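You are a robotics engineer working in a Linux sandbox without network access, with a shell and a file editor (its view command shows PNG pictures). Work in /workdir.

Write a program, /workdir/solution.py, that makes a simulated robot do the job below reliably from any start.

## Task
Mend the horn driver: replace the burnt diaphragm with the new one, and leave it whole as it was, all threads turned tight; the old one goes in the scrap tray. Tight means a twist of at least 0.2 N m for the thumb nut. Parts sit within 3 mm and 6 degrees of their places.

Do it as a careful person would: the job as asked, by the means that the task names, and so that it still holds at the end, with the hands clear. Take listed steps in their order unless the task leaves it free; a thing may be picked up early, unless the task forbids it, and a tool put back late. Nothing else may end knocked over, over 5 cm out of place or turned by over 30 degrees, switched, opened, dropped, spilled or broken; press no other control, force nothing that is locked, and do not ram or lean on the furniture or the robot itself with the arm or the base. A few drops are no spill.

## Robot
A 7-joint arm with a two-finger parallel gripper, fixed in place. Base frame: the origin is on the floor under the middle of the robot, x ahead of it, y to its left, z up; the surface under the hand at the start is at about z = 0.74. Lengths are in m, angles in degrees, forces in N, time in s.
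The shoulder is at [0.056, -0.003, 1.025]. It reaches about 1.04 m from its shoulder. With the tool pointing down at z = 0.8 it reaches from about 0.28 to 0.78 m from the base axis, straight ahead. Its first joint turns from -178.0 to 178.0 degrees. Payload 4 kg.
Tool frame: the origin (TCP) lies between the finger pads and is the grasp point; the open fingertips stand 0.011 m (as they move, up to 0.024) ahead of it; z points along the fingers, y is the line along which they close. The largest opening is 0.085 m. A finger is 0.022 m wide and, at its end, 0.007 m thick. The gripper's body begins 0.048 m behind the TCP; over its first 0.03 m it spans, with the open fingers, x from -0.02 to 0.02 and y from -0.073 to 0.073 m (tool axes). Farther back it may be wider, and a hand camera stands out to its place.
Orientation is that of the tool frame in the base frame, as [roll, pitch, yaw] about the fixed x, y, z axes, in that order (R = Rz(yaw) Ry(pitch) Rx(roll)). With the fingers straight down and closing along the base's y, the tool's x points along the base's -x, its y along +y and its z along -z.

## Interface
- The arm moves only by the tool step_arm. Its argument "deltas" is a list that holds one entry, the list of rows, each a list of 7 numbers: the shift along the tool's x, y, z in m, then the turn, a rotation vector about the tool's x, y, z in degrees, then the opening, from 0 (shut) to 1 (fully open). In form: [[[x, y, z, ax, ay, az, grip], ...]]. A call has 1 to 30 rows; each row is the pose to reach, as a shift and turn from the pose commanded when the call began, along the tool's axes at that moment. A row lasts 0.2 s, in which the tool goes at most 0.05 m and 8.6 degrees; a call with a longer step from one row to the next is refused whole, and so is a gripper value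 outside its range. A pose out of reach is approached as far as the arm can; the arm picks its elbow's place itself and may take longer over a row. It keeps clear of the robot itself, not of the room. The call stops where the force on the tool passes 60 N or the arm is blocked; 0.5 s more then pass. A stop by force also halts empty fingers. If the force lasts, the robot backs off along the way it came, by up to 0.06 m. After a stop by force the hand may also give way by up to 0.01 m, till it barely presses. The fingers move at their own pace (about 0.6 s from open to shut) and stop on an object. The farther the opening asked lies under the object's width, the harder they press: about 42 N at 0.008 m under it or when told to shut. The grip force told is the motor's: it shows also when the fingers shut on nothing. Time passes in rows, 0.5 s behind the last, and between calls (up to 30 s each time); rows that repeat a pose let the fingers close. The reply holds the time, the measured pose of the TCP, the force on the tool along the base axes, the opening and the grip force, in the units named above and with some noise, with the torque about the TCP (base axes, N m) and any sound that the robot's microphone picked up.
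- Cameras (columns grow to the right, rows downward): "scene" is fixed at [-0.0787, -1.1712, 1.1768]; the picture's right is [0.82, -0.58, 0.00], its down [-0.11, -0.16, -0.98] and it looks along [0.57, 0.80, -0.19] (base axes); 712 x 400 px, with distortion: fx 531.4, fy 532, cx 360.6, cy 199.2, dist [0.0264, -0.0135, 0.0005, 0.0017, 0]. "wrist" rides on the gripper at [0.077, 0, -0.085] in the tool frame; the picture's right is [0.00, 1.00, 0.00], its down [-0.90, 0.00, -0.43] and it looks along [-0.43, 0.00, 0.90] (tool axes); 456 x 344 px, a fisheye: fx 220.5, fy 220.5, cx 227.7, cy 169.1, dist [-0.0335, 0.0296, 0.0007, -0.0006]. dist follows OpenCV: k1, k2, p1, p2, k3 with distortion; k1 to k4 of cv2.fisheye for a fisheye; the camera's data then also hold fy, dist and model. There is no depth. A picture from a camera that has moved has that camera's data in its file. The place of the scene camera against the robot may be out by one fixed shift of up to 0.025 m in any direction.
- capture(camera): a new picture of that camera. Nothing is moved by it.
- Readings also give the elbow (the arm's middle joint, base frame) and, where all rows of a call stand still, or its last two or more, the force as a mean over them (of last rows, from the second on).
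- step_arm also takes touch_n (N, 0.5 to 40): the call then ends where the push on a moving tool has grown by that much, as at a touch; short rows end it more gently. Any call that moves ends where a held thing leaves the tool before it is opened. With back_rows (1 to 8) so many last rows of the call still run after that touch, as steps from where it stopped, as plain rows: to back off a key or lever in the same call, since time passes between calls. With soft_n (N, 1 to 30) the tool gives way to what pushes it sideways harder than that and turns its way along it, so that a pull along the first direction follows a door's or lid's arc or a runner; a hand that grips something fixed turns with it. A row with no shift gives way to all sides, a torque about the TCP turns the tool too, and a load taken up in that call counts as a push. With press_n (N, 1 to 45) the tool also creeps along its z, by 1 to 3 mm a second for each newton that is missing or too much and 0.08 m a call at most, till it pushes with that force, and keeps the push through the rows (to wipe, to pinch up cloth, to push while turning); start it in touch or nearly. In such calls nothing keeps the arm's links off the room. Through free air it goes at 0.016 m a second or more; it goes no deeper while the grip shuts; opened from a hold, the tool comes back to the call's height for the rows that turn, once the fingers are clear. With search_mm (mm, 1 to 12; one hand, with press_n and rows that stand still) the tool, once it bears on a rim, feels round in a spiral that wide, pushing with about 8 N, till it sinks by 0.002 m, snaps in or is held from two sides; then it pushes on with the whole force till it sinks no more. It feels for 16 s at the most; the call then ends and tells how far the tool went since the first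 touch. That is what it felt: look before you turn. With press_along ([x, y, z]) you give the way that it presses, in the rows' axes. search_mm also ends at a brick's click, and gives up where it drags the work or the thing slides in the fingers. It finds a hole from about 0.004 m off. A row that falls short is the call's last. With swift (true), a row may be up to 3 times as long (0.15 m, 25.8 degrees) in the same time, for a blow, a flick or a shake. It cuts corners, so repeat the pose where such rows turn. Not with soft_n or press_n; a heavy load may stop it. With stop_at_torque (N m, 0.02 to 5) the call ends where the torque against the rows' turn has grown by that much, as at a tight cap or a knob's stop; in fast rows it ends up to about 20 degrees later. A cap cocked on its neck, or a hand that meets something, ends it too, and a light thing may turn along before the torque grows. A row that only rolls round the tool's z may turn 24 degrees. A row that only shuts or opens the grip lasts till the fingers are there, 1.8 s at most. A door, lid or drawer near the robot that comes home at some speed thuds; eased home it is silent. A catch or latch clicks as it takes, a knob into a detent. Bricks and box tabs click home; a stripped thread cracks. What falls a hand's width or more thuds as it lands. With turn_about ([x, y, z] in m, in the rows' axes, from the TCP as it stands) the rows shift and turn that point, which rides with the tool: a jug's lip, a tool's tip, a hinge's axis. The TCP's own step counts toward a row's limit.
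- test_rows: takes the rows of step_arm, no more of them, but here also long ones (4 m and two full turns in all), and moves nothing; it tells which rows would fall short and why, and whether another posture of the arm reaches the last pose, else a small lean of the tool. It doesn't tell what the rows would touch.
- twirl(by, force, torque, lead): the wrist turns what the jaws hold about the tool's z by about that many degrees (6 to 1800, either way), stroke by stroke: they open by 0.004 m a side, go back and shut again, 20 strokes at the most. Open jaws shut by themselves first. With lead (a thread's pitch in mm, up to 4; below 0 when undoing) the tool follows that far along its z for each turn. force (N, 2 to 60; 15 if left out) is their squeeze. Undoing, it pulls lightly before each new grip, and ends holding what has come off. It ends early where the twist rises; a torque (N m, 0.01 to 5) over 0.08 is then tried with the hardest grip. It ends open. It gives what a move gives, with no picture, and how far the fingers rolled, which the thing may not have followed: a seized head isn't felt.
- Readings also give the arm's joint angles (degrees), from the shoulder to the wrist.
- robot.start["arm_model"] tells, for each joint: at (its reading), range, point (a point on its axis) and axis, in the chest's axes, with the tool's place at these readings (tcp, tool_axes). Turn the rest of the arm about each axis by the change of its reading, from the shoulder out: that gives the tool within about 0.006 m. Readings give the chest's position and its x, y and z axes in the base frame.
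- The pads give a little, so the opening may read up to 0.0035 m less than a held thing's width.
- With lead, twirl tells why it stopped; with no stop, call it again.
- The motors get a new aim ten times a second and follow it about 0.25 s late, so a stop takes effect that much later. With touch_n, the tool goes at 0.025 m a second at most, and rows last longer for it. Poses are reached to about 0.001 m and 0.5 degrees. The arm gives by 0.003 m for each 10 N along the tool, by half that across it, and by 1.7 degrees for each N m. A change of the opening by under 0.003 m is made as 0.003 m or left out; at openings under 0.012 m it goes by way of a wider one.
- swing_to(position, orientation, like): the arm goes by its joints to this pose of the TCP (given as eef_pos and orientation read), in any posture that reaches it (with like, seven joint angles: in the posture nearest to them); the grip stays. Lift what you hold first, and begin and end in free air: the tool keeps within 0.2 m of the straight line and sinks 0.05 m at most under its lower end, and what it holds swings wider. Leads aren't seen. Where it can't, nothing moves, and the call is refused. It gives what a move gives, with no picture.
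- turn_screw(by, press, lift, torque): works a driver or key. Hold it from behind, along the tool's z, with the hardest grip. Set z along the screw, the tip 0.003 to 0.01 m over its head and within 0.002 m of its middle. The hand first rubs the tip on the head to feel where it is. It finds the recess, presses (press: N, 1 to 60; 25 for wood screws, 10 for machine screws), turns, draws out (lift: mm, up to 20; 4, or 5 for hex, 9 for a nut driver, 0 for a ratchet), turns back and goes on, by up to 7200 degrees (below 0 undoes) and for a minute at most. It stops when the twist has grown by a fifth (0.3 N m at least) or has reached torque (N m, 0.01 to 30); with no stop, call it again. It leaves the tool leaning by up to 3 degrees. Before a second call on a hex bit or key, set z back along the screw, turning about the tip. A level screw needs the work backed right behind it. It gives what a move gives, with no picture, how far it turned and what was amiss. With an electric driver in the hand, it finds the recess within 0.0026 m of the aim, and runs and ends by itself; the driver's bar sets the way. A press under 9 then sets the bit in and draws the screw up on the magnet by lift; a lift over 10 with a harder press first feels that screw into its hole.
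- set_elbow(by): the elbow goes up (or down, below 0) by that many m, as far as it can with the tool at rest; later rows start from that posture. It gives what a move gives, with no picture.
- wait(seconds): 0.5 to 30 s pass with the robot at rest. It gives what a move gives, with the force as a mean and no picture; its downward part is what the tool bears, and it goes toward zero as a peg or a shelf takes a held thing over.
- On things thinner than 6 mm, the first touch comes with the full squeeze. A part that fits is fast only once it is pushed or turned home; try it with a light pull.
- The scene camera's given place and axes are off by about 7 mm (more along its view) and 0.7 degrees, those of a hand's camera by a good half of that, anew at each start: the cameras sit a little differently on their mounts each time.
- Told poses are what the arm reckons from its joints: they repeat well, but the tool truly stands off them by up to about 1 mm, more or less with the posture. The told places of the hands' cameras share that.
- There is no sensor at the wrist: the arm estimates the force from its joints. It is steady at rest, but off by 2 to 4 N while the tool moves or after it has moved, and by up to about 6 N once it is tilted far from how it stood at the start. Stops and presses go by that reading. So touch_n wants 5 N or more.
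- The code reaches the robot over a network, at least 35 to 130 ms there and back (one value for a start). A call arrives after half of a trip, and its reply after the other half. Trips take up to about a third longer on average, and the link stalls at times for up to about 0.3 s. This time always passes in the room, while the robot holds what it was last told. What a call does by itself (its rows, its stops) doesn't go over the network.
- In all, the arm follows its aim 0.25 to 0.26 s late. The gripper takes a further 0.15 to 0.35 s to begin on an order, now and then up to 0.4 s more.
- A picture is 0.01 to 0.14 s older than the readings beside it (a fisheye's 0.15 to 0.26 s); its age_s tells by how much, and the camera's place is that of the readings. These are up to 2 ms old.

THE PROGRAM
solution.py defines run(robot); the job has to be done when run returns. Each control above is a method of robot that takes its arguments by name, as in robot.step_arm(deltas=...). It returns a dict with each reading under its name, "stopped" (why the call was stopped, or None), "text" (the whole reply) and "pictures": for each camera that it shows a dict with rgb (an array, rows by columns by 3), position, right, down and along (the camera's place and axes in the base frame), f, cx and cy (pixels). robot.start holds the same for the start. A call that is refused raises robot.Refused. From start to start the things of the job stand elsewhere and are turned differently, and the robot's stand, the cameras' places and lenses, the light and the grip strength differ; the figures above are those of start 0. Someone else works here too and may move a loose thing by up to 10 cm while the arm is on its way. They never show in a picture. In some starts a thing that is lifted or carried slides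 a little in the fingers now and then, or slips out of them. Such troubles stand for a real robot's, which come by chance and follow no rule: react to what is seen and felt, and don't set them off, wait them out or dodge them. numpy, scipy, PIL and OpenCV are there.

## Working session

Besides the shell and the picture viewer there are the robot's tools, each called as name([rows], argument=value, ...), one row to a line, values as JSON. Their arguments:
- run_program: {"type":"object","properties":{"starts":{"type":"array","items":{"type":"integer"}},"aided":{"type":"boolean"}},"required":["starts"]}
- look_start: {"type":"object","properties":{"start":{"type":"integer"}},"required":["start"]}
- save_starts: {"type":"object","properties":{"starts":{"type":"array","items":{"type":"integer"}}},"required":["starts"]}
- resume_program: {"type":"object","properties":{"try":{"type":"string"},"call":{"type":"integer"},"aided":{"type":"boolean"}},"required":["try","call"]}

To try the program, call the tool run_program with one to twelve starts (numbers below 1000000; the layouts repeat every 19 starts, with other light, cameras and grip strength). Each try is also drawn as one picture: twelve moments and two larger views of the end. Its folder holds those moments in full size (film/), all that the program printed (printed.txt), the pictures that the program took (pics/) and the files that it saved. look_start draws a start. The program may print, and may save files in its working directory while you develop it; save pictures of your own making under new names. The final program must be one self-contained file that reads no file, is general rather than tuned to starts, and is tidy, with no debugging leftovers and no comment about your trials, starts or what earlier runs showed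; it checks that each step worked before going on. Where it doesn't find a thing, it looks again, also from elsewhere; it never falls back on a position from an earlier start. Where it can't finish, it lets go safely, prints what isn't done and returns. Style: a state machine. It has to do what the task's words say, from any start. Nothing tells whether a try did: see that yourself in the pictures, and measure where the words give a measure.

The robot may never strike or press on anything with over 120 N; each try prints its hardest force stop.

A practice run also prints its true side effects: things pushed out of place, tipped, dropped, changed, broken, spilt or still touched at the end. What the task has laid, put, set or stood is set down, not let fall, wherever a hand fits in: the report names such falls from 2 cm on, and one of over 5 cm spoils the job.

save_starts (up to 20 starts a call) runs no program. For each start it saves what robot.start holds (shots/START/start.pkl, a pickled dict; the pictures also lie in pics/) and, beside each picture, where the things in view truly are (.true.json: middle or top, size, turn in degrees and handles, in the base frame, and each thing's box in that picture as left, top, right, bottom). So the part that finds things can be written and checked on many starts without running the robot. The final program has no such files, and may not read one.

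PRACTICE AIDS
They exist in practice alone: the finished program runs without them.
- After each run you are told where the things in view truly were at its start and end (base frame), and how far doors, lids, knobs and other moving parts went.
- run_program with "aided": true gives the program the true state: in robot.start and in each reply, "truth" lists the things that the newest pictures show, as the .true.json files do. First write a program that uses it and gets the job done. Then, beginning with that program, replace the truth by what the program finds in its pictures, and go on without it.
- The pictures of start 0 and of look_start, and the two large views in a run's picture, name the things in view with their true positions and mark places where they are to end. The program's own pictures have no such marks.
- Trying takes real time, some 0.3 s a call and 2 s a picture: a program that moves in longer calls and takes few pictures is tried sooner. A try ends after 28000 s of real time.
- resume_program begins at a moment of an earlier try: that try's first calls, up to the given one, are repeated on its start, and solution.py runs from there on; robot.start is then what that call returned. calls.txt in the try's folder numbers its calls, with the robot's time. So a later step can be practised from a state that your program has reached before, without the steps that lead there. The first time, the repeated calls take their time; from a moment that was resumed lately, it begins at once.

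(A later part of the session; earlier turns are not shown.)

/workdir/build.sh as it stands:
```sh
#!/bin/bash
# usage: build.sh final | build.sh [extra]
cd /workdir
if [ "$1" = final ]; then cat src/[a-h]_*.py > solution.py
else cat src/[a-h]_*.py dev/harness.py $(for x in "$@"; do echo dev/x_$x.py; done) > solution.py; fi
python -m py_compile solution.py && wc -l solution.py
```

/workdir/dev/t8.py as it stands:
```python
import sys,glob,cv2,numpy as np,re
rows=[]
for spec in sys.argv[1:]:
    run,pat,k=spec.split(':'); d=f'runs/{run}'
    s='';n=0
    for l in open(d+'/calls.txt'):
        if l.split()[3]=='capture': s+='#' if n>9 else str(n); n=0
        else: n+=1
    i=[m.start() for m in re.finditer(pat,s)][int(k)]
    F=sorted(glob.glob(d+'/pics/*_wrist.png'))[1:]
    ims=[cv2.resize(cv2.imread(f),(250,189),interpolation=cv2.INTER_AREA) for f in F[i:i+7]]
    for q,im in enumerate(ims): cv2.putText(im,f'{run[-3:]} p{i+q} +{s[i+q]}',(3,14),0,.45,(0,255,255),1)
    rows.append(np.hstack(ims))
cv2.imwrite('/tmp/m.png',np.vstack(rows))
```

run_program(starts=[212,213,214,215,216,217,218,219,220,221,222,223], aided=false)

```text
start 212: the program ran to its end; ended at 1054 s after 396 calls; force stops 0; side effects: none; picture: runs/024_start212/film.png
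truly, at the start (base frame, m): driver magnet middle [0.671, 0.122, 0.803], turned -99.0 degrees; new diaphragm middle [0.561, -0.117, 0.76], turned -130.0 degrees; cork gasket middle [0.671, 0.122, 0.817], turned -99.0 degrees; clamp ring middle [0.671, 0.122, 0.829], turned -99.0 degrees; back cover middle [0.686, 0.12, 0.851], turned -99.0 degrees; thumb nut middle [0.73, 0.113, 0.859], turned -99.0 degrees; thumb nut middle [0.65, 0.178, 0.859], turned -99.0 degrees; thumb nut middle [0.633, 0.076, 0.859], turned -99.0 degrees; burnt diaphragm middle [0.671, 0.122, 0.816], turned -99.0 degrees; scrap tray top [0.665, -0.28, 0.752], turned -90.0 degrees
truly, at the end (base frame, m): driver magnet middle [0.671, 0.121, 0.803], turned -99.0 degrees; new diaphragm middle [0.671, 0.121, 0.816], turned -116.0 degrees; cork gasket middle [0.671, 0.12, 0.817], turned -106.0 degrees; clamp ring middle [0.671, 0.121, 0.829], turned -97.0 degrees; back cover middle [0.687, 0.119, 0.851], turned -99.0 degrees; thumb nut middle [0.731, 0.112, 0.859], turned -74.0 degrees; thumb nut middle [0.65, 0.178, 0.859], turned -43.0 degrees; thumb nut middle [0.633, 0.075, 0.859], turned -36.0 degrees; burnt diaphragm middle [0.662, -0.28, 0.764], turned 121.0 degrees; scrap tray top [0.665, -0.28, 0.752], turned -90.0 degrees; grey bench mat middle [0.615, 0.04, 0.744], turned -90.0 degrees; yellow duster middle [0.882, 0.319, 0.758], its own corners [[0.931, 0.43, 0.744], [0.893, 0.339, 0.741], [0.824, 0.202, 0.741], [0.779, 0.248, 0.742]], 20% lying open
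The driver is mended.

start 213: the program ran to its end; ended at 1065 s after 392 calls; force stops 0; side effects: none; picture: runs/024_start213/film.png
truly, at the start (base frame, m): driver magnet middle [0.666, 0.19, 0.803], turned -145.0 degrees; new diaphragm middle [0.559, -0.099, 0.76], turned 132.0 degrees; cork gasket middle [0.666, 0.19, 0.817], turned -145.0 degrees; clamp ring middle [0.666, 0.19, 0.829], turned -145.0 degrees; back cover middle [0.675, 0.177, 0.851], turned -145.0 degrees; thumb nut middle [0.701, 0.141, 0.859], turned -145.0 degrees; thumb nut middle [0.691, 0.244, 0.859], turned -145.0 degrees; thumb nut middle [0.606, 0.184, 0.859], turned -145.0 degrees; burnt diaphragm middle [0.666, 0.19, 0.816], turned -145.0 degrees; scrap tray top [0.752, -0.27, 0.752], turned -90.0 degrees
truly, at the end (base frame, m): driver magnet middle [0.666, 0.188, 0.803], turned -145.0 degrees; new diaphragm middle [0.666, 0.187, 0.816], turned 102.0 degrees; cork gasket middle [0.667, 0.188, 0.817], turned -164.0 degrees; clamp ring middle [0.667, 0.187, 0.829], turned -145.0 degrees; back cover middle [0.675, 0.175, 0.851], turned -145.0 degrees; thumb nut middle [0.701, 0.139, 0.859], turned -117.0 degrees; thumb nut middle [0.691, 0.243, 0.859], turned -56.0 degrees; thumb nut middle [0.606, 0.183, 0.859], turned -109.0 degrees; burnt diaphragm middle [0.74, -0.268, 0.764], turned 58.0 degrees; scrap tray top [0.752, -0.271, 0.752], turned -90.0 degrees; grey bench mat middle [0.701, 0.049, 0.744], turned -90.0 degrees; yellow duster middle [0.982, 0.319, 0.758], its own corners [[1.031, 0.43, 0.744], [0.994, 0.338, 0.741], [0.924, 0.202, 0.741], [0.879, 0.248, 0.742]], 20% lying open
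The driver is mended.

start 214: the program ran to its end; ended at 1050 s after 401 calls; force stops 0; side effects: none; picture: runs/024_start214/film.png
truly, at the start (base frame, m): driver magnet middle [0.646, 0.035, 0.803], turned -61.0 degrees; new diaphragm middle [0.462, -0.146, 0.76], turned 156.0 degrees; cork gasket middle [0.646, 0.035, 0.817], turned -61.0 degrees; clamp ring middle [0.646, 0.035, 0.829], turned -61.0 degrees; back cover middle [0.659, 0.043, 0.851], turned -61.0 degrees; thumb nut middle [0.698, 0.064, 0.859], turned -61.0 degrees; thumb nut middle [0.594, 0.066, 0.859], turned -61.0 degrees; thumb nut middle [0.644, -0.025, 0.859], turned -61.0 degrees; burnt diaphragm middle [0.646, 0.035, 0.816], turned -61.0 degrees; scrap tray top [0.665, -0.28, 0.752], turned -90.0 degrees
truly, at the end (base frame, m): driver magnet middle [0.647, 0.035, 0.803], turned -61.0 degrees; new diaphragm middle [0.647, 0.035, 0.816], turned 151.0 degrees; cork gasket middle [0.648, 0.035, 0.817], turned -82.0 degrees; clamp ring middle [0.648, 0.035, 0.829], turned -61.0 degrees; back cover middle [0.659, 0.042, 0.851], turned -61.0 degrees; thumb nut middle [0.699, 0.064, 0.859], turned -14.0 degrees; thumb nut middle [0.595, 0.067, 0.859], turned -2.0 degrees; thumb nut middle [0.645, -0.025, 0.859], turned -30.0 degrees; burnt diaphragm middle [0.649, -0.279, 0.764], turned 121.0 degrees; scrap tray top [0.665, -0.28, 0.752], turned -90.0 degrees; grey bench mat middle [0.615, 0.04, 0.744], turned -90.0 degrees; scrap tray middle [0.665, -0.28, 0.76], turned -90.0 degrees; driver leaflet middle [0.88, -0.28, 0.873], turned -90.0 degrees; yellow duster middle [0.882, 0.319, 0.758], its own corners [[0.931, 0.43, 0.744], [0.893, 0.339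, 0.741], [0.824, 0.202, 0.741], [0.779, 0.248, 0.742]], 20% lying open
The driver is mended.

start 215: the program ran to its end; ended at 1196 s after 454 calls; force stops 0; side effects: none; picture: runs/024_start215/film.png
truly, at the start (base frame, m): driver magnet middle [0.635, 0.072, 0.803], turned -105.0 degrees; new diaphragm middle [0.448, -0.112, 0.759], turned -132.0 degrees; cork gasket middle [0.635, 0.072, 0.817], turned -105.0 degrees; clamp ring middle [0.635, 0.072, 0.829], turned -105.0 degrees; back cover middle [0.65, 0.068, 0.851], turned -105.0 degrees; thumb nut middle [0.693, 0.056, 0.859], turned -105.0 degrees; thumb nut middle [0.62, 0.13, 0.859], turned -105.0 degrees; thumb nut middle [0.593, 0.029, 0.859], turned -105.0 degrees; burnt diaphragm middle [0.635, 0.072, 0.816], turned -105.0 degrees; scrap tray top [0.665, -0.28, 0.752], turned -90.0 degrees
truly, at the end (base frame, m): driver magnet middle [0.636, 0.071, 0.803], turned -105.0 degrees; back cover middle [0.65, 0.067, 0.851], turned -106.0 degrees; thumb nut middle [0.694, 0.055, 0.859], turned -78.0 degrees; thumb nut middle [0.621, 0.129, 0.859], turned -8.0 degrees; thumb nut middle [0.593, 0.029, 0.859], turned -79.0 degrees; burnt diaphragm middle [0.671, -0.284, 0.764], turned 90.0 degrees; scrap tray top [0.665, -0.28, 0.752], turned -90.0 degrees; grey bench mat middle [0.615, 0.04, 0.744], turned -90.0 degrees; yellow duster middle [0.882, 0.319, 0.758], its own corners [[0.931, 0.43, 0.744], [0.894, 0.338, 0.741], [0.824, 0.202, 0.741], [0.779, 0.248, 0.742]], 20% lying open; scrap tray middle [0.665, -0.28, 0.76], turned -90.0 degrees; driver leaflet middle [0.88, -0.28, 0.873], turned -90.0 degrees
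The driver is mended.

start 216: the program ran to its end; ended at 1016 s after 393 calls; force stops 0; side effects: none; picture: runs/024_start216/film.png
truly, at the start (base frame, m): driver magnet middle [0.572, 0.149, 0.803], turned -101.0 degrees; new diaphragm middle [0.503, -0.121, 0.76], turned 43.0 degrees; cork gasket middle [0.572, 0.149, 0.817], turned -101.0 degrees; clamp ring middle [0.572, 0.149, 0.829], turned -101.0 degrees; back cover middle [0.587, 0.146, 0.851], turned -101.0 degrees; thumb nut middle [0.631, 0.138, 0.859], turned -101.0 degrees; thumb nut middle [0.553, 0.206, 0.859], turned -101.0 degrees; thumb nut middle [0.533, 0.104, 0.859], turned -101.0 degrees; burnt diaphragm middle [0.572, 0.149, 0.816], turned -101.0 degrees; scrap tray top [0.707, -0.253, 0.752], turned -88.0 degrees; grey bench mat middle [0.648, 0.066, 0.744], turned -88.0 degrees
truly, at the end (base frame, m): driver magnet middle [0.573, 0.148, 0.803], turned -101.0 degrees; new diaphragm middle [0.573, 0.148, 0.816], turned 58.0 degrees; cork gasket middle [0.573, 0.147, 0.817], turned -139.0 degrees; clamp ring middle [0.573, 0.148, 0.829], turned -101.0 degrees; back cover middle [0.587, 0.145, 0.851], turned -101.0 degrees; thumb nut middle [0.631, 0.137, 0.859], turned -51.0 degrees; thumb nut middle [0.553, 0.205, 0.859], turned -38.0 degrees; thumb nut middle [0.533, 0.103, 0.859], turned -59.0 degrees; burnt diaphragm middle [0.693, -0.254, 0.764], turned 121.0 degrees; scrap tray top [0.707, -0.253, 0.752], turned -88.0 degrees; grey bench mat middle [0.648, 0.065, 0.744], turned -88.0 degrees; yellow duster middle [0.932, 0.319, 0.758], its own corners [[0.981, 0.43, 0.744], [0.944, 0.338, 0.741], [0.874, 0.202, 0.741], [0.829, 0.248, 0.742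]], 20% lying open
The driver is mended.

start 217: the program ran to its end; ended at 1068 s after 430 calls; force stops 0; side effects: none; picture: runs/024_start217/film.png
truly, at the start (base frame, m): driver magnet middle [0.5, 0.239, 0.803], turned -49.0 degrees; new diaphragm middle [0.461, -0.006, 0.76], turned -10.0 degrees; cork gasket middle [0.5, 0.239, 0.817], turned -49.0 degrees; clamp ring middle [0.5, 0.239, 0.829], turned -49.0 degrees; back cover middle [0.511, 0.249, 0.851], turned -49.0 degrees; thumb nut middle [0.545, 0.278, 0.859], turned -49.0 degrees; thumb nut middle [0.443, 0.259, 0.859], turned -49.0 degrees; thumb nut middle [0.511, 0.18, 0.859], turned -49.0 degrees; burnt diaphragm middle [0.5, 0.239, 0.816], turned -49.0 degrees; scrap tray top [0.651, -0.171, 0.752], turned -87.0 degrees; grey bench mat middle [0.582, 0.146, 0.744], turned -87.0 degrees
truly, at the end (base frame, m): driver magnet middle [0.501, 0.24, 0.803], turned -49.0 degrees; new diaphragm middle [0.502, 0.24, 0.816], turned -10.0 degrees; cork gasket middle [0.502, 0.24, 0.817], turned -46.0 degrees; clamp ring middle [0.501, 0.239, 0.829], turned -69.0 degrees; back cover middle [0.513, 0.25, 0.851], turned -49.0 degrees; thumb nut middle [0.546, 0.279, 0.859], turned -20.0 degrees; thumb nut middle [0.444, 0.259, 0.859], turned -19.0 degrees; thumb nut middle [0.512, 0.181, 0.859], turned -37.0 degrees; burnt diaphragm middle [0.652, -0.17, 0.764], turned 124.0 degrees; scrap tray top [0.652, -0.17, 0.752], turned -87.0 degrees; grey bench mat middle [0.583, 0.146, 0.744], turned -87.0 degrees
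The driver is mended.

start 218: the program ran to its end; ended at 1027 s after 392 calls; force stops 0; side effects: none; picture: runs/024_start218/film.png
truly, at the start (base frame, m): driver magnet middle [0.624, 0.123, 0.803], turned -113.0 degrees; new diaphragm middle [0.533, -0.045, 0.76], turned 135.0 degrees; clamp ring middle [0.624, 0.123, 0.829], turned -113.0 degrees; back cover middle [0.638, 0.117, 0.851], turned -113.0 degrees; thumb nut middle [0.679, 0.099, 0.859], turned -113.0 degrees; thumb nut middle [0.617, 0.182, 0.859], turned -113.0 degrees; thumb nut middle [0.576, 0.087, 0.859], turned -113.0 degrees; burnt diaphragm middle [0.624, 0.123, 0.816], turned -113.0 degrees; scrap tray top [0.655, -0.225, 0.752], turned -87.0 degrees; scrap tray middle [0.655, -0.225, 0.76], turned -87.0 degrees
truly, at the end (base frame, m): driver magnet middle [0.626, 0.122, 0.803], turned -113.0 degrees; new diaphragm middle [0.627, 0.122, 0.816], turned 136.0 degrees; cork gasket middle [0.627, 0.122, 0.817], turned -132.0 degrees; back cover middle [0.64, 0.116, 0.851], turned -113.0 degrees; thumb nut middle [0.681, 0.099, 0.859], turned -93.0 degrees; thumb nut middle [0.619, 0.182, 0.859], turned -62.0 degrees; thumb nut middle [0.578, 0.086, 0.859], turned -63.0 degrees; burnt diaphragm middle [0.647, -0.227, 0.764], turned 63.0 degrees; scrap tray top [0.656, -0.225, 0.752], turned -87.0 degrees; grey bench mat middle [0.589, 0.091, 0.744], turned -87.0 degrees; scrap tray middle [0.656, -0.225, 0.76], turned -87.0 degrees; driver leaflet middle [0.88, -0.18, 0.873], turned -90.0 degrees; yellow duster middle [0.882, 0.419, 0.758], its own corners [[0.931, 0.53, 0.744], [0.894, 0.438, 0.741], [0.824, 0.302, 0.741], [0.779, 0.348, 0.742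]], 20% lying open
The driver is mended.

start 219: the program ran to its end; ended at 1045 s after 397 calls; force stops 0; side effects: none; picture: runs/024_start219/film.png
truly, at the start (base frame, m): driver magnet middle [0.581, 0.256, 0.803], turned -135.0 degrees; new diaphragm middle [0.454, -0.025, 0.76], turned 42.0 degrees; cork gasket middle [0.581, 0.256, 0.817], turned -135.0 degrees; clamp ring middle [0.581, 0.256, 0.829], turned -135.0 degrees; back cover middle [0.591, 0.245, 0.851], turned -135.0 degrees; thumb nut middle [0.623, 0.213, 0.859], turned -135.0 degrees; thumb nut middle [0.596, 0.314, 0.859], turned -135.0 degrees; thumb nut middle [0.523, 0.24, 0.859], turned -135.0 degrees; burnt diaphragm middle [0.581, 0.256, 0.816], turned -135.0 degrees; scrap tray top [0.641, -0.165, 0.752], turned -89.0 degrees; scrap tray middle [0.641, -0.165, 0.76], turned -89.0 degrees
truly, at the end (base frame, m): driver magnet middle [0.581, 0.255, 0.803], turned -135.0 degrees; new diaphragm middle [0.582, 0.255, 0.816], turned 58.0 degrees; cork gasket middle [0.582, 0.255, 0.817], turned -137.0 degrees; back cover middle [0.593, 0.244, 0.851], turned -135.0 degrees; thumb nut middle [0.624, 0.213, 0.859], turned -92.0 degrees; thumb nut middle [0.597, 0.313, 0.859], turned -83.0 degrees; thumb nut middle [0.523, 0.239, 0.859], turned -51.0 degrees; burnt diaphragm middle [0.644, -0.167, 0.764], turned 91.0 degrees; scrap tray top [0.641, -0.165, 0.752], turned -89.0 degrees; grey bench mat middle [0.585, 0.154, 0.744], turned -89.0 degrees; yellow duster middle [0.882, 0.419, 0.758], its own corners [[0.931, 0.53, 0.744], [0.894, 0.438, 0.741], [0.824, 0.302, 0.741], [0.779, 0.348, 0.742]], 20% lying open
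The driver is mended.

start 220: the program ran to its end; ended at 1046 s after 396 calls; force stops 0; side effects: none; picture: runs/024_start220/film.png
truly, at the start (base frame, m): driver magnet middle [0.621, 0.098, 0.803], turned -52.0 degrees; new diaphragm middle [0.565, -0.138, 0.76], turned -153.0 degrees; cork gasket middle [0.621, 0.098, 0.817], turned -52.0 degrees; clamp ring middle [0.621, 0.098, 0.829], turned -52.0 degrees; back cover middle [0.633, 0.108, 0.851], turned -52.0 degrees; thumb nut middle [0.668, 0.135, 0.859], turned -52.0 degrees; thumb nut middle [0.565, 0.121, 0.859], turned -52.0 degrees; thumb nut middle [0.63, 0.039, 0.859], turned -52.0 degrees; burnt diaphragm middle [0.621, 0.098, 0.816], turned -52.0 degrees; scrap tray top [0.665, -0.28, 0.752], turned -90.0 degrees; grey bench mat middle [0.615, 0.04, 0.744], turned -90.0 degrees
truly, at the end (base frame, m): driver magnet middle [0.621, 0.099, 0.803], turned -52.0 degrees; new diaphragm middle [0.62, 0.098, 0.816], turned -138.0 degrees; cork gasket middle [0.62, 0.099, 0.817], turned -51.0 degrees; clamp ring middle [0.62, 0.098, 0.829], turned -67.0 degrees; back cover middle [0.632, 0.108, 0.851], turned -51.0 degrees; thumb nut middle [0.668, 0.136, 0.859], turned -8.0 degrees; thumb nut middle [0.565, 0.121, 0.859], turned -39.0 degrees; thumb nut middle [0.629, 0.039, 0.859], turned -23.0 degrees; burnt diaphragm middle [0.664, -0.28, 0.764], turned 180.0 degrees; scrap tray top [0.665, -0.28, 0.752], turned -90.0 degrees; grey bench mat middle [0.615, 0.04, 0.744], turned -90.0 degrees; yellow duster middle [0.882, 0.319, 0.758], its own corners [[0.931, 0.43, 0.744], [0.894, 0.338, 0.741], [0.824, 0.202, 0.741], [0.779, 0.248, 0.742]], 20% lying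 open; scrap tray middle [0.665, -0.28, 0.76], turned -90.0 degrees
The driver is mended.

start 221: the program ran to its end; ended at 1053 s after 392 calls; force stops 0; side effects: none; picture: runs/024_start221/film.png
truly, at the start (base frame, m): driver magnet middle [0.63, 0.026, 0.803], turned -133.0 degrees; new diaphragm middle [0.496, -0.245, 0.76], turned 38.0 degrees; cork gasket middle [0.63, 0.026, 0.817], turned -133.0 degrees; clamp ring middle [0.63, 0.026, 0.829], turned -133.0 degrees; back cover middle [0.641, 0.016, 0.851], turned -133.0 degrees; thumb nut middle [0.673, -0.015, 0.859], turned -133.0 degrees; thumb nut middle [0.643, 0.085, 0.859], turned -133.0 degrees; thumb nut middle [0.572, 0.009, 0.859], turned -133.0 degrees; burnt diaphragm middle [0.63, 0.026, 0.816], turned -133.0 degrees; scrap tray top [0.665, -0.38, 0.752], turned -90.0 degrees
truly, at the end (base frame, m): driver magnet middle [0.631, 0.026, 0.803], turned -133.0 degrees; new diaphragm middle [0.631, 0.025, 0.816], turned 21.0 degrees; cork gasket middle [0.63, 0.025, 0.817], turned -132.0 degrees; clamp ring middle [0.632, 0.025, 0.829], turned -133.0 degrees; back cover middle [0.642, 0.014, 0.851], turned -134.0 degrees; thumb nut middle [0.674, -0.016, 0.859], turned -141.0 degrees; thumb nut middle [0.645, 0.084, 0.859], turned -102.0 degrees; thumb nut middle [0.573, 0.008, 0.859], turned -78.0 degrees; burnt diaphragm middle [0.653, -0.381, 0.764], turned 60.0 degrees; scrap tray top [0.665, -0.381, 0.752], turned -90.0 degrees; grey bench mat middle [0.615, -0.061, 0.744], turned -90.0 degrees; yellow duster middle [0.882, 0.219, 0.758], its own corners [[0.931, 0.33, 0.744], [0.893, 0.238, 0.741], [0.824, 0.102, 0.741], [0.779, 0.148, 0.742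]], 20% lying open
The driver is mended.

start 222: the program ran to its end; ended at 1034 s after 394 calls; force stops 0; side effects: none; picture: runs/024_start222/film.png
truly, at the start (base frame, m): driver magnet middle [0.576, 0.196, 0.803], turned -44.0 degrees; new diaphragm middle [0.557, -0.043, 0.76], turned -38.0 degrees; cork gasket middle [0.576, 0.196, 0.817], turned -44.0 degrees; clamp ring middle [0.576, 0.196, 0.829], turned -44.0 degrees; back cover middle [0.587, 0.207, 0.851], turned -44.0 degrees; thumb nut middle [0.618, 0.239, 0.859], turned -44.0 degrees; thumb nut middle [0.518, 0.211, 0.859], turned -44.0 degrees; thumb nut middle [0.593, 0.138, 0.859], turned -44.0 degrees; burnt diaphragm middle [0.576, 0.196, 0.816], turned -44.0 degrees; scrap tray top [0.665, -0.18, 0.752], turned -90.0 degrees
truly, at the end (base frame, m): driver magnet middle [0.576, 0.195, 0.803], turned -44.0 degrees; new diaphragm middle [0.576, 0.195, 0.816], turned -54.0 degrees; cork gasket middle [0.576, 0.195, 0.817], turned -44.0 degrees; clamp ring middle [0.576, 0.195, 0.829], turned -42.0 degrees; back cover middle [0.587, 0.206, 0.851], turned -44.0 degrees; thumb nut middle [0.618, 0.238, 0.859], turned -11.0 degrees; thumb nut middle [0.518, 0.21, 0.859], turned -34.0 degrees; thumb nut middle [0.592, 0.138, 0.859], turned -3.0 degrees; burnt diaphragm middle [0.666, -0.181, 0.764], turned -151.0 degrees; scrap tray top [0.665, -0.18, 0.752], turned -90.0 degrees; grey bench mat middle [0.615, 0.14, 0.744], turned -90.0 degrees; yellow duster middle [0.882, 0.419, 0.758], its own corners [[0.931, 0.53, 0.744], [0.893, 0.439, 0.741], [0.824, 0.302, 0.741], [0.779, 0.348, 0.742]], 20% lying open; scrap tray middle [0.665, -0.18, 0.76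], turned -90.0 degrees
The driver is mended.

start 223: the program ran to its end; ended at 1098 s after 409 calls; force stops 0; side effects: none; picture: runs/024_start223/film.png
truly, at the start (base frame, m): driver magnet middle [0.713, 0.003, 0.803], turned -110.0 degrees; new diaphragm middle [0.573, -0.154, 0.76], turned 131.0 degrees; cork gasket middle [0.713, 0.003, 0.817], turned -110.0 degrees; clamp ring middle [0.713, 0.003, 0.829], turned -110.0 degrees; back cover middle [0.727, -0.002, 0.851], turned -110.0 degrees; thumb nut middle [0.769, -0.017, 0.859], turned -110.0 degrees; thumb nut middle [0.702, 0.062, 0.859], turned -110.0 degrees; thumb nut middle [0.667, -0.036, 0.859], turned -110.0 degrees; burnt diaphragm middle [0.713, 0.003, 0.816], turned -110.0 degrees; scrap tray top [0.687, -0.343, 0.752], turned -90.0 degrees
truly, at the end (base frame, m): driver magnet middle [0.713, 0.003, 0.803], turned -110.0 degrees; new diaphragm middle [0.713, 0.002, 0.816], turned 145.0 degrees; cork gasket middle [0.714, 0.001, 0.817], turned -110.0 degrees; clamp ring middle [0.713, 0.002, 0.829], turned -110.0 degrees; back cover middle [0.727, -0.003, 0.851], turned -110.0 degrees; thumb nut middle [0.769, -0.018, 0.859], turned -89.0 degrees; thumb nut middle [0.702, 0.062, 0.859], turned -73.0 degrees; thumb nut middle [0.667, -0.036, 0.859], turned -71.0 degrees; burnt diaphragm middle [0.682, -0.344, 0.764], turned -1.0 degrees; scrap tray top [0.687, -0.344, 0.752], turned -90.0 degrees; grey bench mat middle [0.635, -0.024, 0.744], turned -90.0 degrees; yellow duster middle [0.932, 0.269, 0.758], its own corners [[0.981, 0.38, 0.744], [0.944, 0.288, 0.741], [0.874, 0.152, 0.741], [0.829, 0.198, 0.742]], 20% lying open; scrap tray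 middle [0.687, -0.344, 0.76], turned -90.0 degrees; driver leaflet middle [0.937, -0.326, 0.873], turned -91.0 degrees
The driver is mended.
```

```bash
cd /workdir && cmp solution.py runs/024_start212/solution.py && echo "solution.py is the file just run"; for d in runs/024_*; do echo -n "${d:14} tw$(grep -c twirl $d/calls.txt) "; awk '$4=="capture"{printf "%s",(n>9?"#":n); n=0; next} {n++} END{print ""}' $d/calls.txt; done
python - <<'E'
import glob,cv2,numpy as np
rows=[]
for d in sorted(glob.glob('runs/024_*')):
    s='';n=0
    for l in open(d+'/calls.txt'):
        if l.split()[3]=='capture': s+='#' if n>9 else str(n); n=0
        else: n+=1
    F=sorted(glob.glob(d+'/pics/*_wrist.png'))[1:]
    big=[i for i,c in enumerate(s) if c=='#']
    ends=[i for i in range(big[2]+1,big[3]) if s[i] in '456789' ]
    pick=ends[-6:-1]+[len(s)-1]
    ims=[cv2.resize(cv2.imread(F[i])[20:280,78:378],(150,130),interpolation=cv2.INTER_AREA) for i in pick]
    cv2.putText(ims[0],d[-3:],(3,14),0,.5,(0,0,255),2); rows.append(np.hstack(ims))
cv2.imwrite('/tmp/m.png',np.hstack([np.vstack(rows[:6]),np.vstack(rows[6:])]))
E
```

```text
solution.py is the file just run
212 tw3 111111171112#143#143#141221412214122141221412211412214122161221412214122114122162#122142#1221141#1
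213 tw3 111111171112#143#142#14122141221412214122141222141221412214122141221412214122162#122162#122141#1
214 tw3 111111171112#143#143#141221412214122141221412221141221161221512211412214122161221142#122141#122141#1
215 tw3 111111171111#411112227111122181111#142#14122141221512214122141222112412211412211412214122114122114122142#122142#122142#1
216 tw3 111111171112#143#142#14122141221412214122141222141221412214122141221412216122142#122142#1221142#1
217 tw3 111111171111#142#143#14122141221512214122141222141221412216122114122141221141221412216122152#122162#122142#1
218 tw3 111111171112#143#142#14122141221412214122141222141221412214122141221412215122142#122142#122162#1
219 tw3 111111171112#143#143#141221412214122141221412221141221412214122141221412215122162#122151#122162#1
220 tw3 111111171112#143#143#1412214122141221412214122114122114122114122141221412214122142#1221142#1221141#1
221 tw3 111111171111#143#143#141221412214122141221412221412214122141221412214122116122142#122141#122142#1
222 tw3 111111171111#143#142#14122141221512214122141221114122111412214122141221412214122142#122142#122142#1
223 tw3 111111171112#143#142#1412241111221412214122141221412211412211412214122141221412215122142#122142#122141#1
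```

View /tmp/m.png

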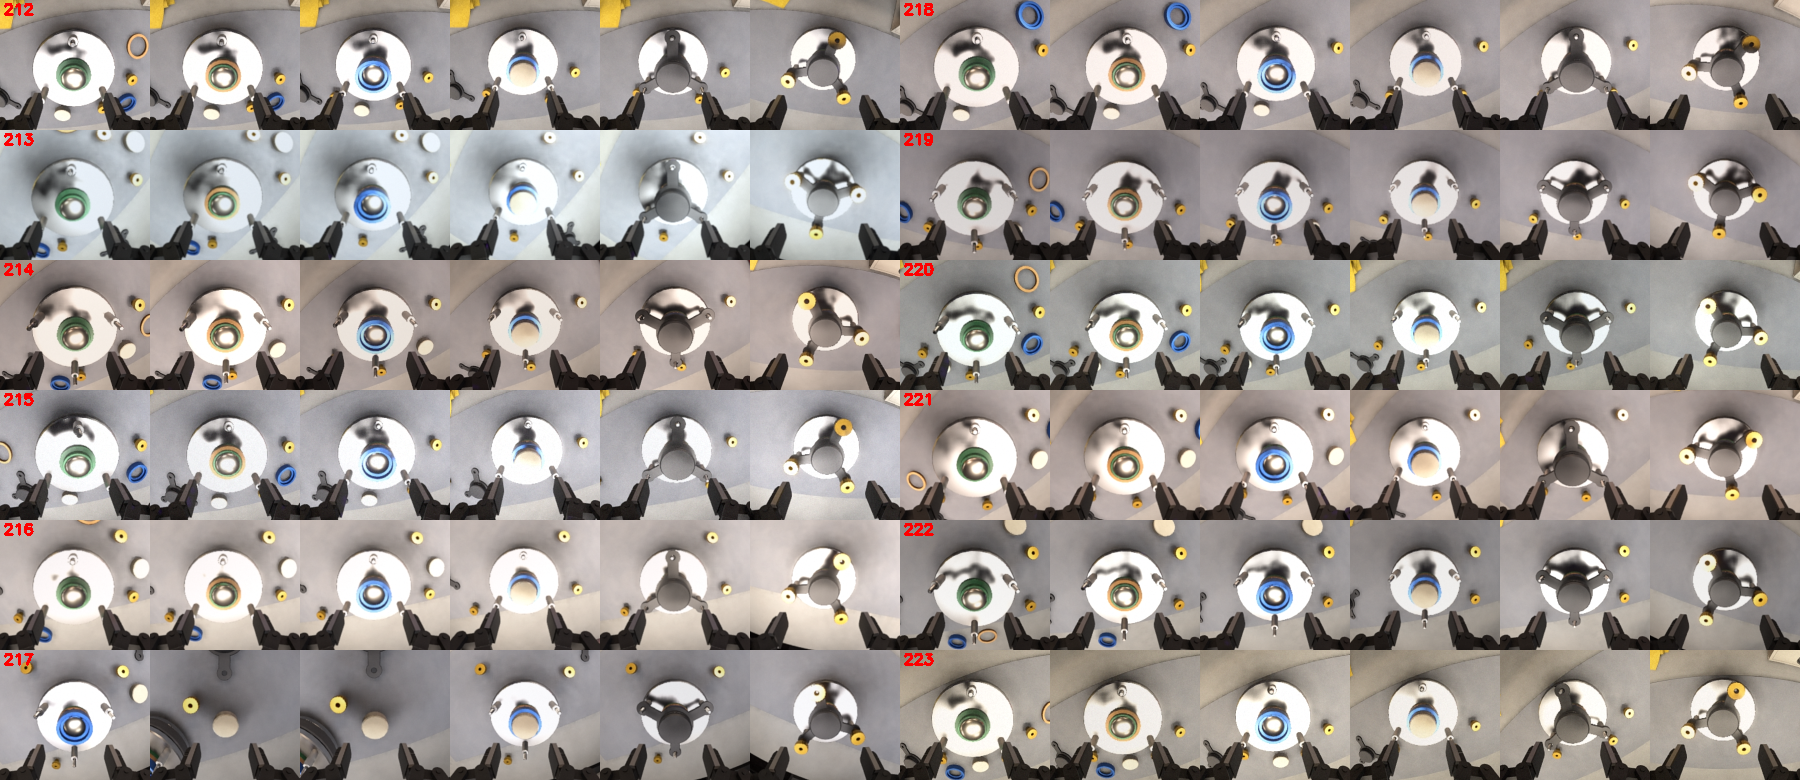

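```bash
cd /workdir && python dev/t8.py '024_start215:#411112:0' 024_start215:1222711:0 024_start215:1112218:0 024_start215:2181111:0 024_start217:1221141221412211:0 024_start217:1221141221412216:0 024_start223:2241111:0 2>&1 | tail -1 || true; python - <<'E'
import glob,cv2,numpy as np
def row(run,i):
    F=sorted(glob.glob(f'runs/024_start{run}/pics/*_wrist.png'))[1:]
    ims=[cv2.resize(cv2.imread(f),(228,172),interpolation=cv2.INTER_AREA) for f in F[i:i+8]]
    for q,im in enumerate(ims): cv2.putText(im,f'{run} p{i+q}',(3,14),0,.45,(0,255,255),1)
    return np.hstack(ims)
cv2.imwrite('/tmp/m.png',np.vstack([row(215,11),row(215,19),row(215,27),row(217,69),row(217,77),row(223,26)]))
E
```

```text
(no output)
```

View /tmp/m.png

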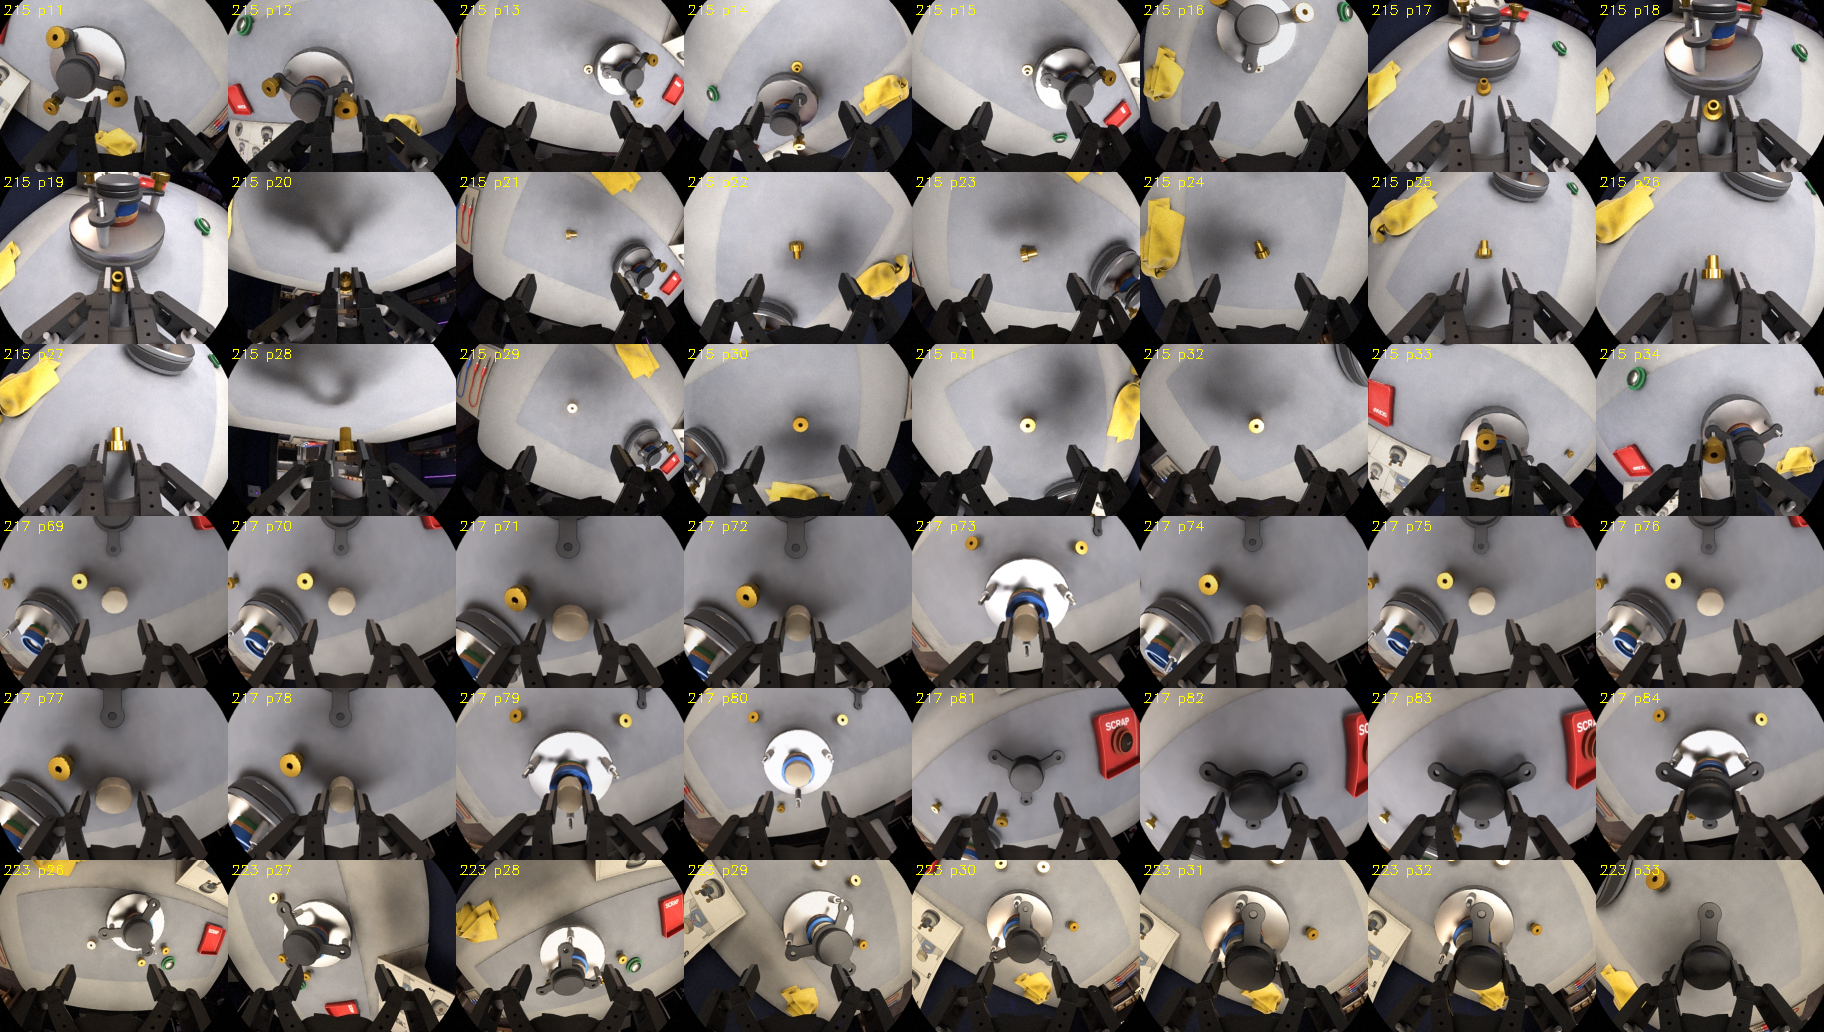

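```bash
cd /workdir && ./build.sh
```

```text
1951 solution.py
```

run_program(starts=[217], aided=true)

```text
start 217: the program ran to its end; ended at 1047 s after 411 calls; force stops 0; side effects: none; picture: runs/025_start217/film.png
truly, at the start (base frame, m): driver magnet middle [0.5, 0.239, 0.803], turned -49.0 degrees; new diaphragm middle [0.461, -0.006, 0.76], turned -10.0 degrees; cork gasket middle [0.5, 0.239, 0.817], turned -49.0 degrees; clamp ring middle [0.5, 0.239, 0.829], turned -49.0 degrees; back cover middle [0.511, 0.249, 0.851], turned -49.0 degrees; thumb nut middle [0.545, 0.278, 0.859], turned -49.0 degrees; thumb nut middle [0.443, 0.259, 0.859], turned -49.0 degrees; thumb nut middle [0.511, 0.18, 0.859], turned -49.0 degrees; burnt diaphragm middle [0.5, 0.239, 0.816], turned -49.0 degrees; scrap tray top [0.651, -0.171, 0.752], turned -87.0 degrees; grey bench mat middle [0.582, 0.146, 0.744], turned -87.0 degrees
truly, at the end (base frame, m): driver magnet middle [0.5, 0.239, 0.803], turned -50.0 degrees; new diaphragm middle [0.501, 0.239, 0.816], turned -10.0 degrees; cork gasket middle [0.501, 0.239, 0.817], turned -49.0 degrees; clamp ring middle [0.501, 0.239, 0.829], turned -69.0 degrees; back cover middle [0.511, 0.248, 0.851], turned -50.0 degrees; thumb nut middle [0.546, 0.278, 0.859], turned -20.0 degrees; thumb nut middle [0.444, 0.259, 0.859], turned -17.0 degrees; thumb nut middle [0.511, 0.18, 0.859], turned -37.0 degrees; burnt diaphragm middle [0.652, -0.171, 0.764], turned 125.0 degrees; scrap tray top [0.652, -0.171, 0.752], turned -87.0 degrees; grey bench mat middle [0.582, 0.146, 0.744], turned -87.0 degrees
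The driver is mended.
```

```bash
cd /workdir && ./build.sh final && cmp solution.py dev/final_024.py && echo restored; awk '/^[A-Z]/{on=($0~/FELT/)} on' runs/025_start217/out.txt | cut -c1-150
```

```text
1860 solution.py
restored
LOCATE FELT DAMPER (SEAT) call 128 t 405 real 782
    grasp w 44.0 open 58.0 rest 0 at [500.4 238.8 862.1] tw 132 [ 0. -0.] cpu 0
    p28 fit_driver 0.69 err [ 0.2  0.3 -0.2] yaw -0.2 
    p28 fit_lying 0.72 err [-0.6  0.6  0. ] tilt 0.0/0 
TAKE FELT DAMPER (SEAT) call 130 t 409 real 787
    p29 fit_lying 0.74 err [-0.4  0.1  0. ] tilt 0.0/0 
    shut to 30.8 force 7.2
    p30 fit_held 0.59 err [-0.5  0.5 -0.8] tilt 0.1/0 hold [-0.8 -0.  32.4] open 31.6 
SET_DOWN FELT DAMPER (HAND) call 136 t 417 real 802
    p31 fit_held 0.48 err [0.2 0.5 0. ] tilt 0.2/0 hold [-0.8 -0.  32.4] open 31.6 
    touch 0.0 lateral [ 0.8 -0.7] at [499.2  80.3 780.2] tw 150 [ 0.1 -0. ] [-24.1, 56.1, -57.5, 104.2, 58.2, 55.3, 100.8]
    p32 fit_lying 0.57 err [ 0.   0.4 -0.5] tilt 0.0/0 
LOCATE FELT DAMPER (BENCH) call 238 t 582 real 1071
    grasp w 44.0 open 58.0 rest 0 at [500.   80.4 779.6] tw -30 [-0. -0.] cpu 0
    p65 fit_lying 0.63 err [ 0.2  0.3 -0.5] tilt 0.0/0 
TAKE FELT DAMPER (BENCH) call 240 t 585 real 1077
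    p66 fit_lying 0.56 err [ 0.3 -0.1 -0.5] tilt 0.0/0 
    shut to 30.0 force 16.9
    p67 fit_held 0.64 err [-1.4  0.9 -1.4] tilt 2.6/0 hold [-2.3  0.1 39.1] open 28.1 
FIT FELT DAMPER (HAND) call 246 t 593 real 1089
SET_DOWN FELT DAMPER (HAND) call 246 t 593 real 1089
    p68 fit_held 0.47 err [-0.7  0.8  0.4] tilt 0.3/2 hold [-1.1  0.4 39.1] open 32.0 
    touch 2.0 lateral [0.5 0.7] at [502.7  79.5 786.8] tw -30 [0.8 2.2] [-0.1, 41.0, -14.3, 102.4, 12.7, 40.0, -40.5]
    p69 fit_lying 0.62 err [ 0.4  0.6 -0.5] tilt 0.0/0 
LOCATE FELT DAMPER (BENCH) call 253 t 603 real 1113
    grasp w 44.0 open 58.0 rest 0 at [501.4  79.6 779.6] tw -30 [0. 0.] cpu 0
    p70 fit_lying 0.61 err [-0.1  0.4 -0.5] tilt 0.0/0 
TAKE FELT DAMPER (BENCH) call 255 t 605 real 1117
    p71 fit_lying 0.54 err [ 1.2  0.8 -0.5] tilt 0.0/0 
    shut to 31.2 force 11.4
    p72 fit_held 0.52 err [ 0.4  0.2 -1. ] tilt 0.1/1 hold [ 0.2  0.2 32.8] open 31.2 
FIT FELT DAMPER (HAND) call 261 t 613 real 1134
    p73 fit_held 0.54 err [ 0.2  0.7 -0.2] tilt 0.1/1 hold [ 0.2  0.2 32.8] open 31.2 
    p73 fit_driver 0.65 err [ 0.2 -0.3 -0.2] yaw -0.4 
    touch 0.3 lateral [-0.1 -0. ] at [500.1 239.1 863.1] tw -48 [-0.3  0.1] [19.4, 37.9, -14.8, 89.9, 11.4, 54.1, -57.5]
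    p74 fit_driver 0.64 err [ 0.6  0.1 -0.2] yaw -0.4 
    p74 fit_lying 0.60 err [ 1.1 -0.7  0. ] tilt 0.0/0 
```

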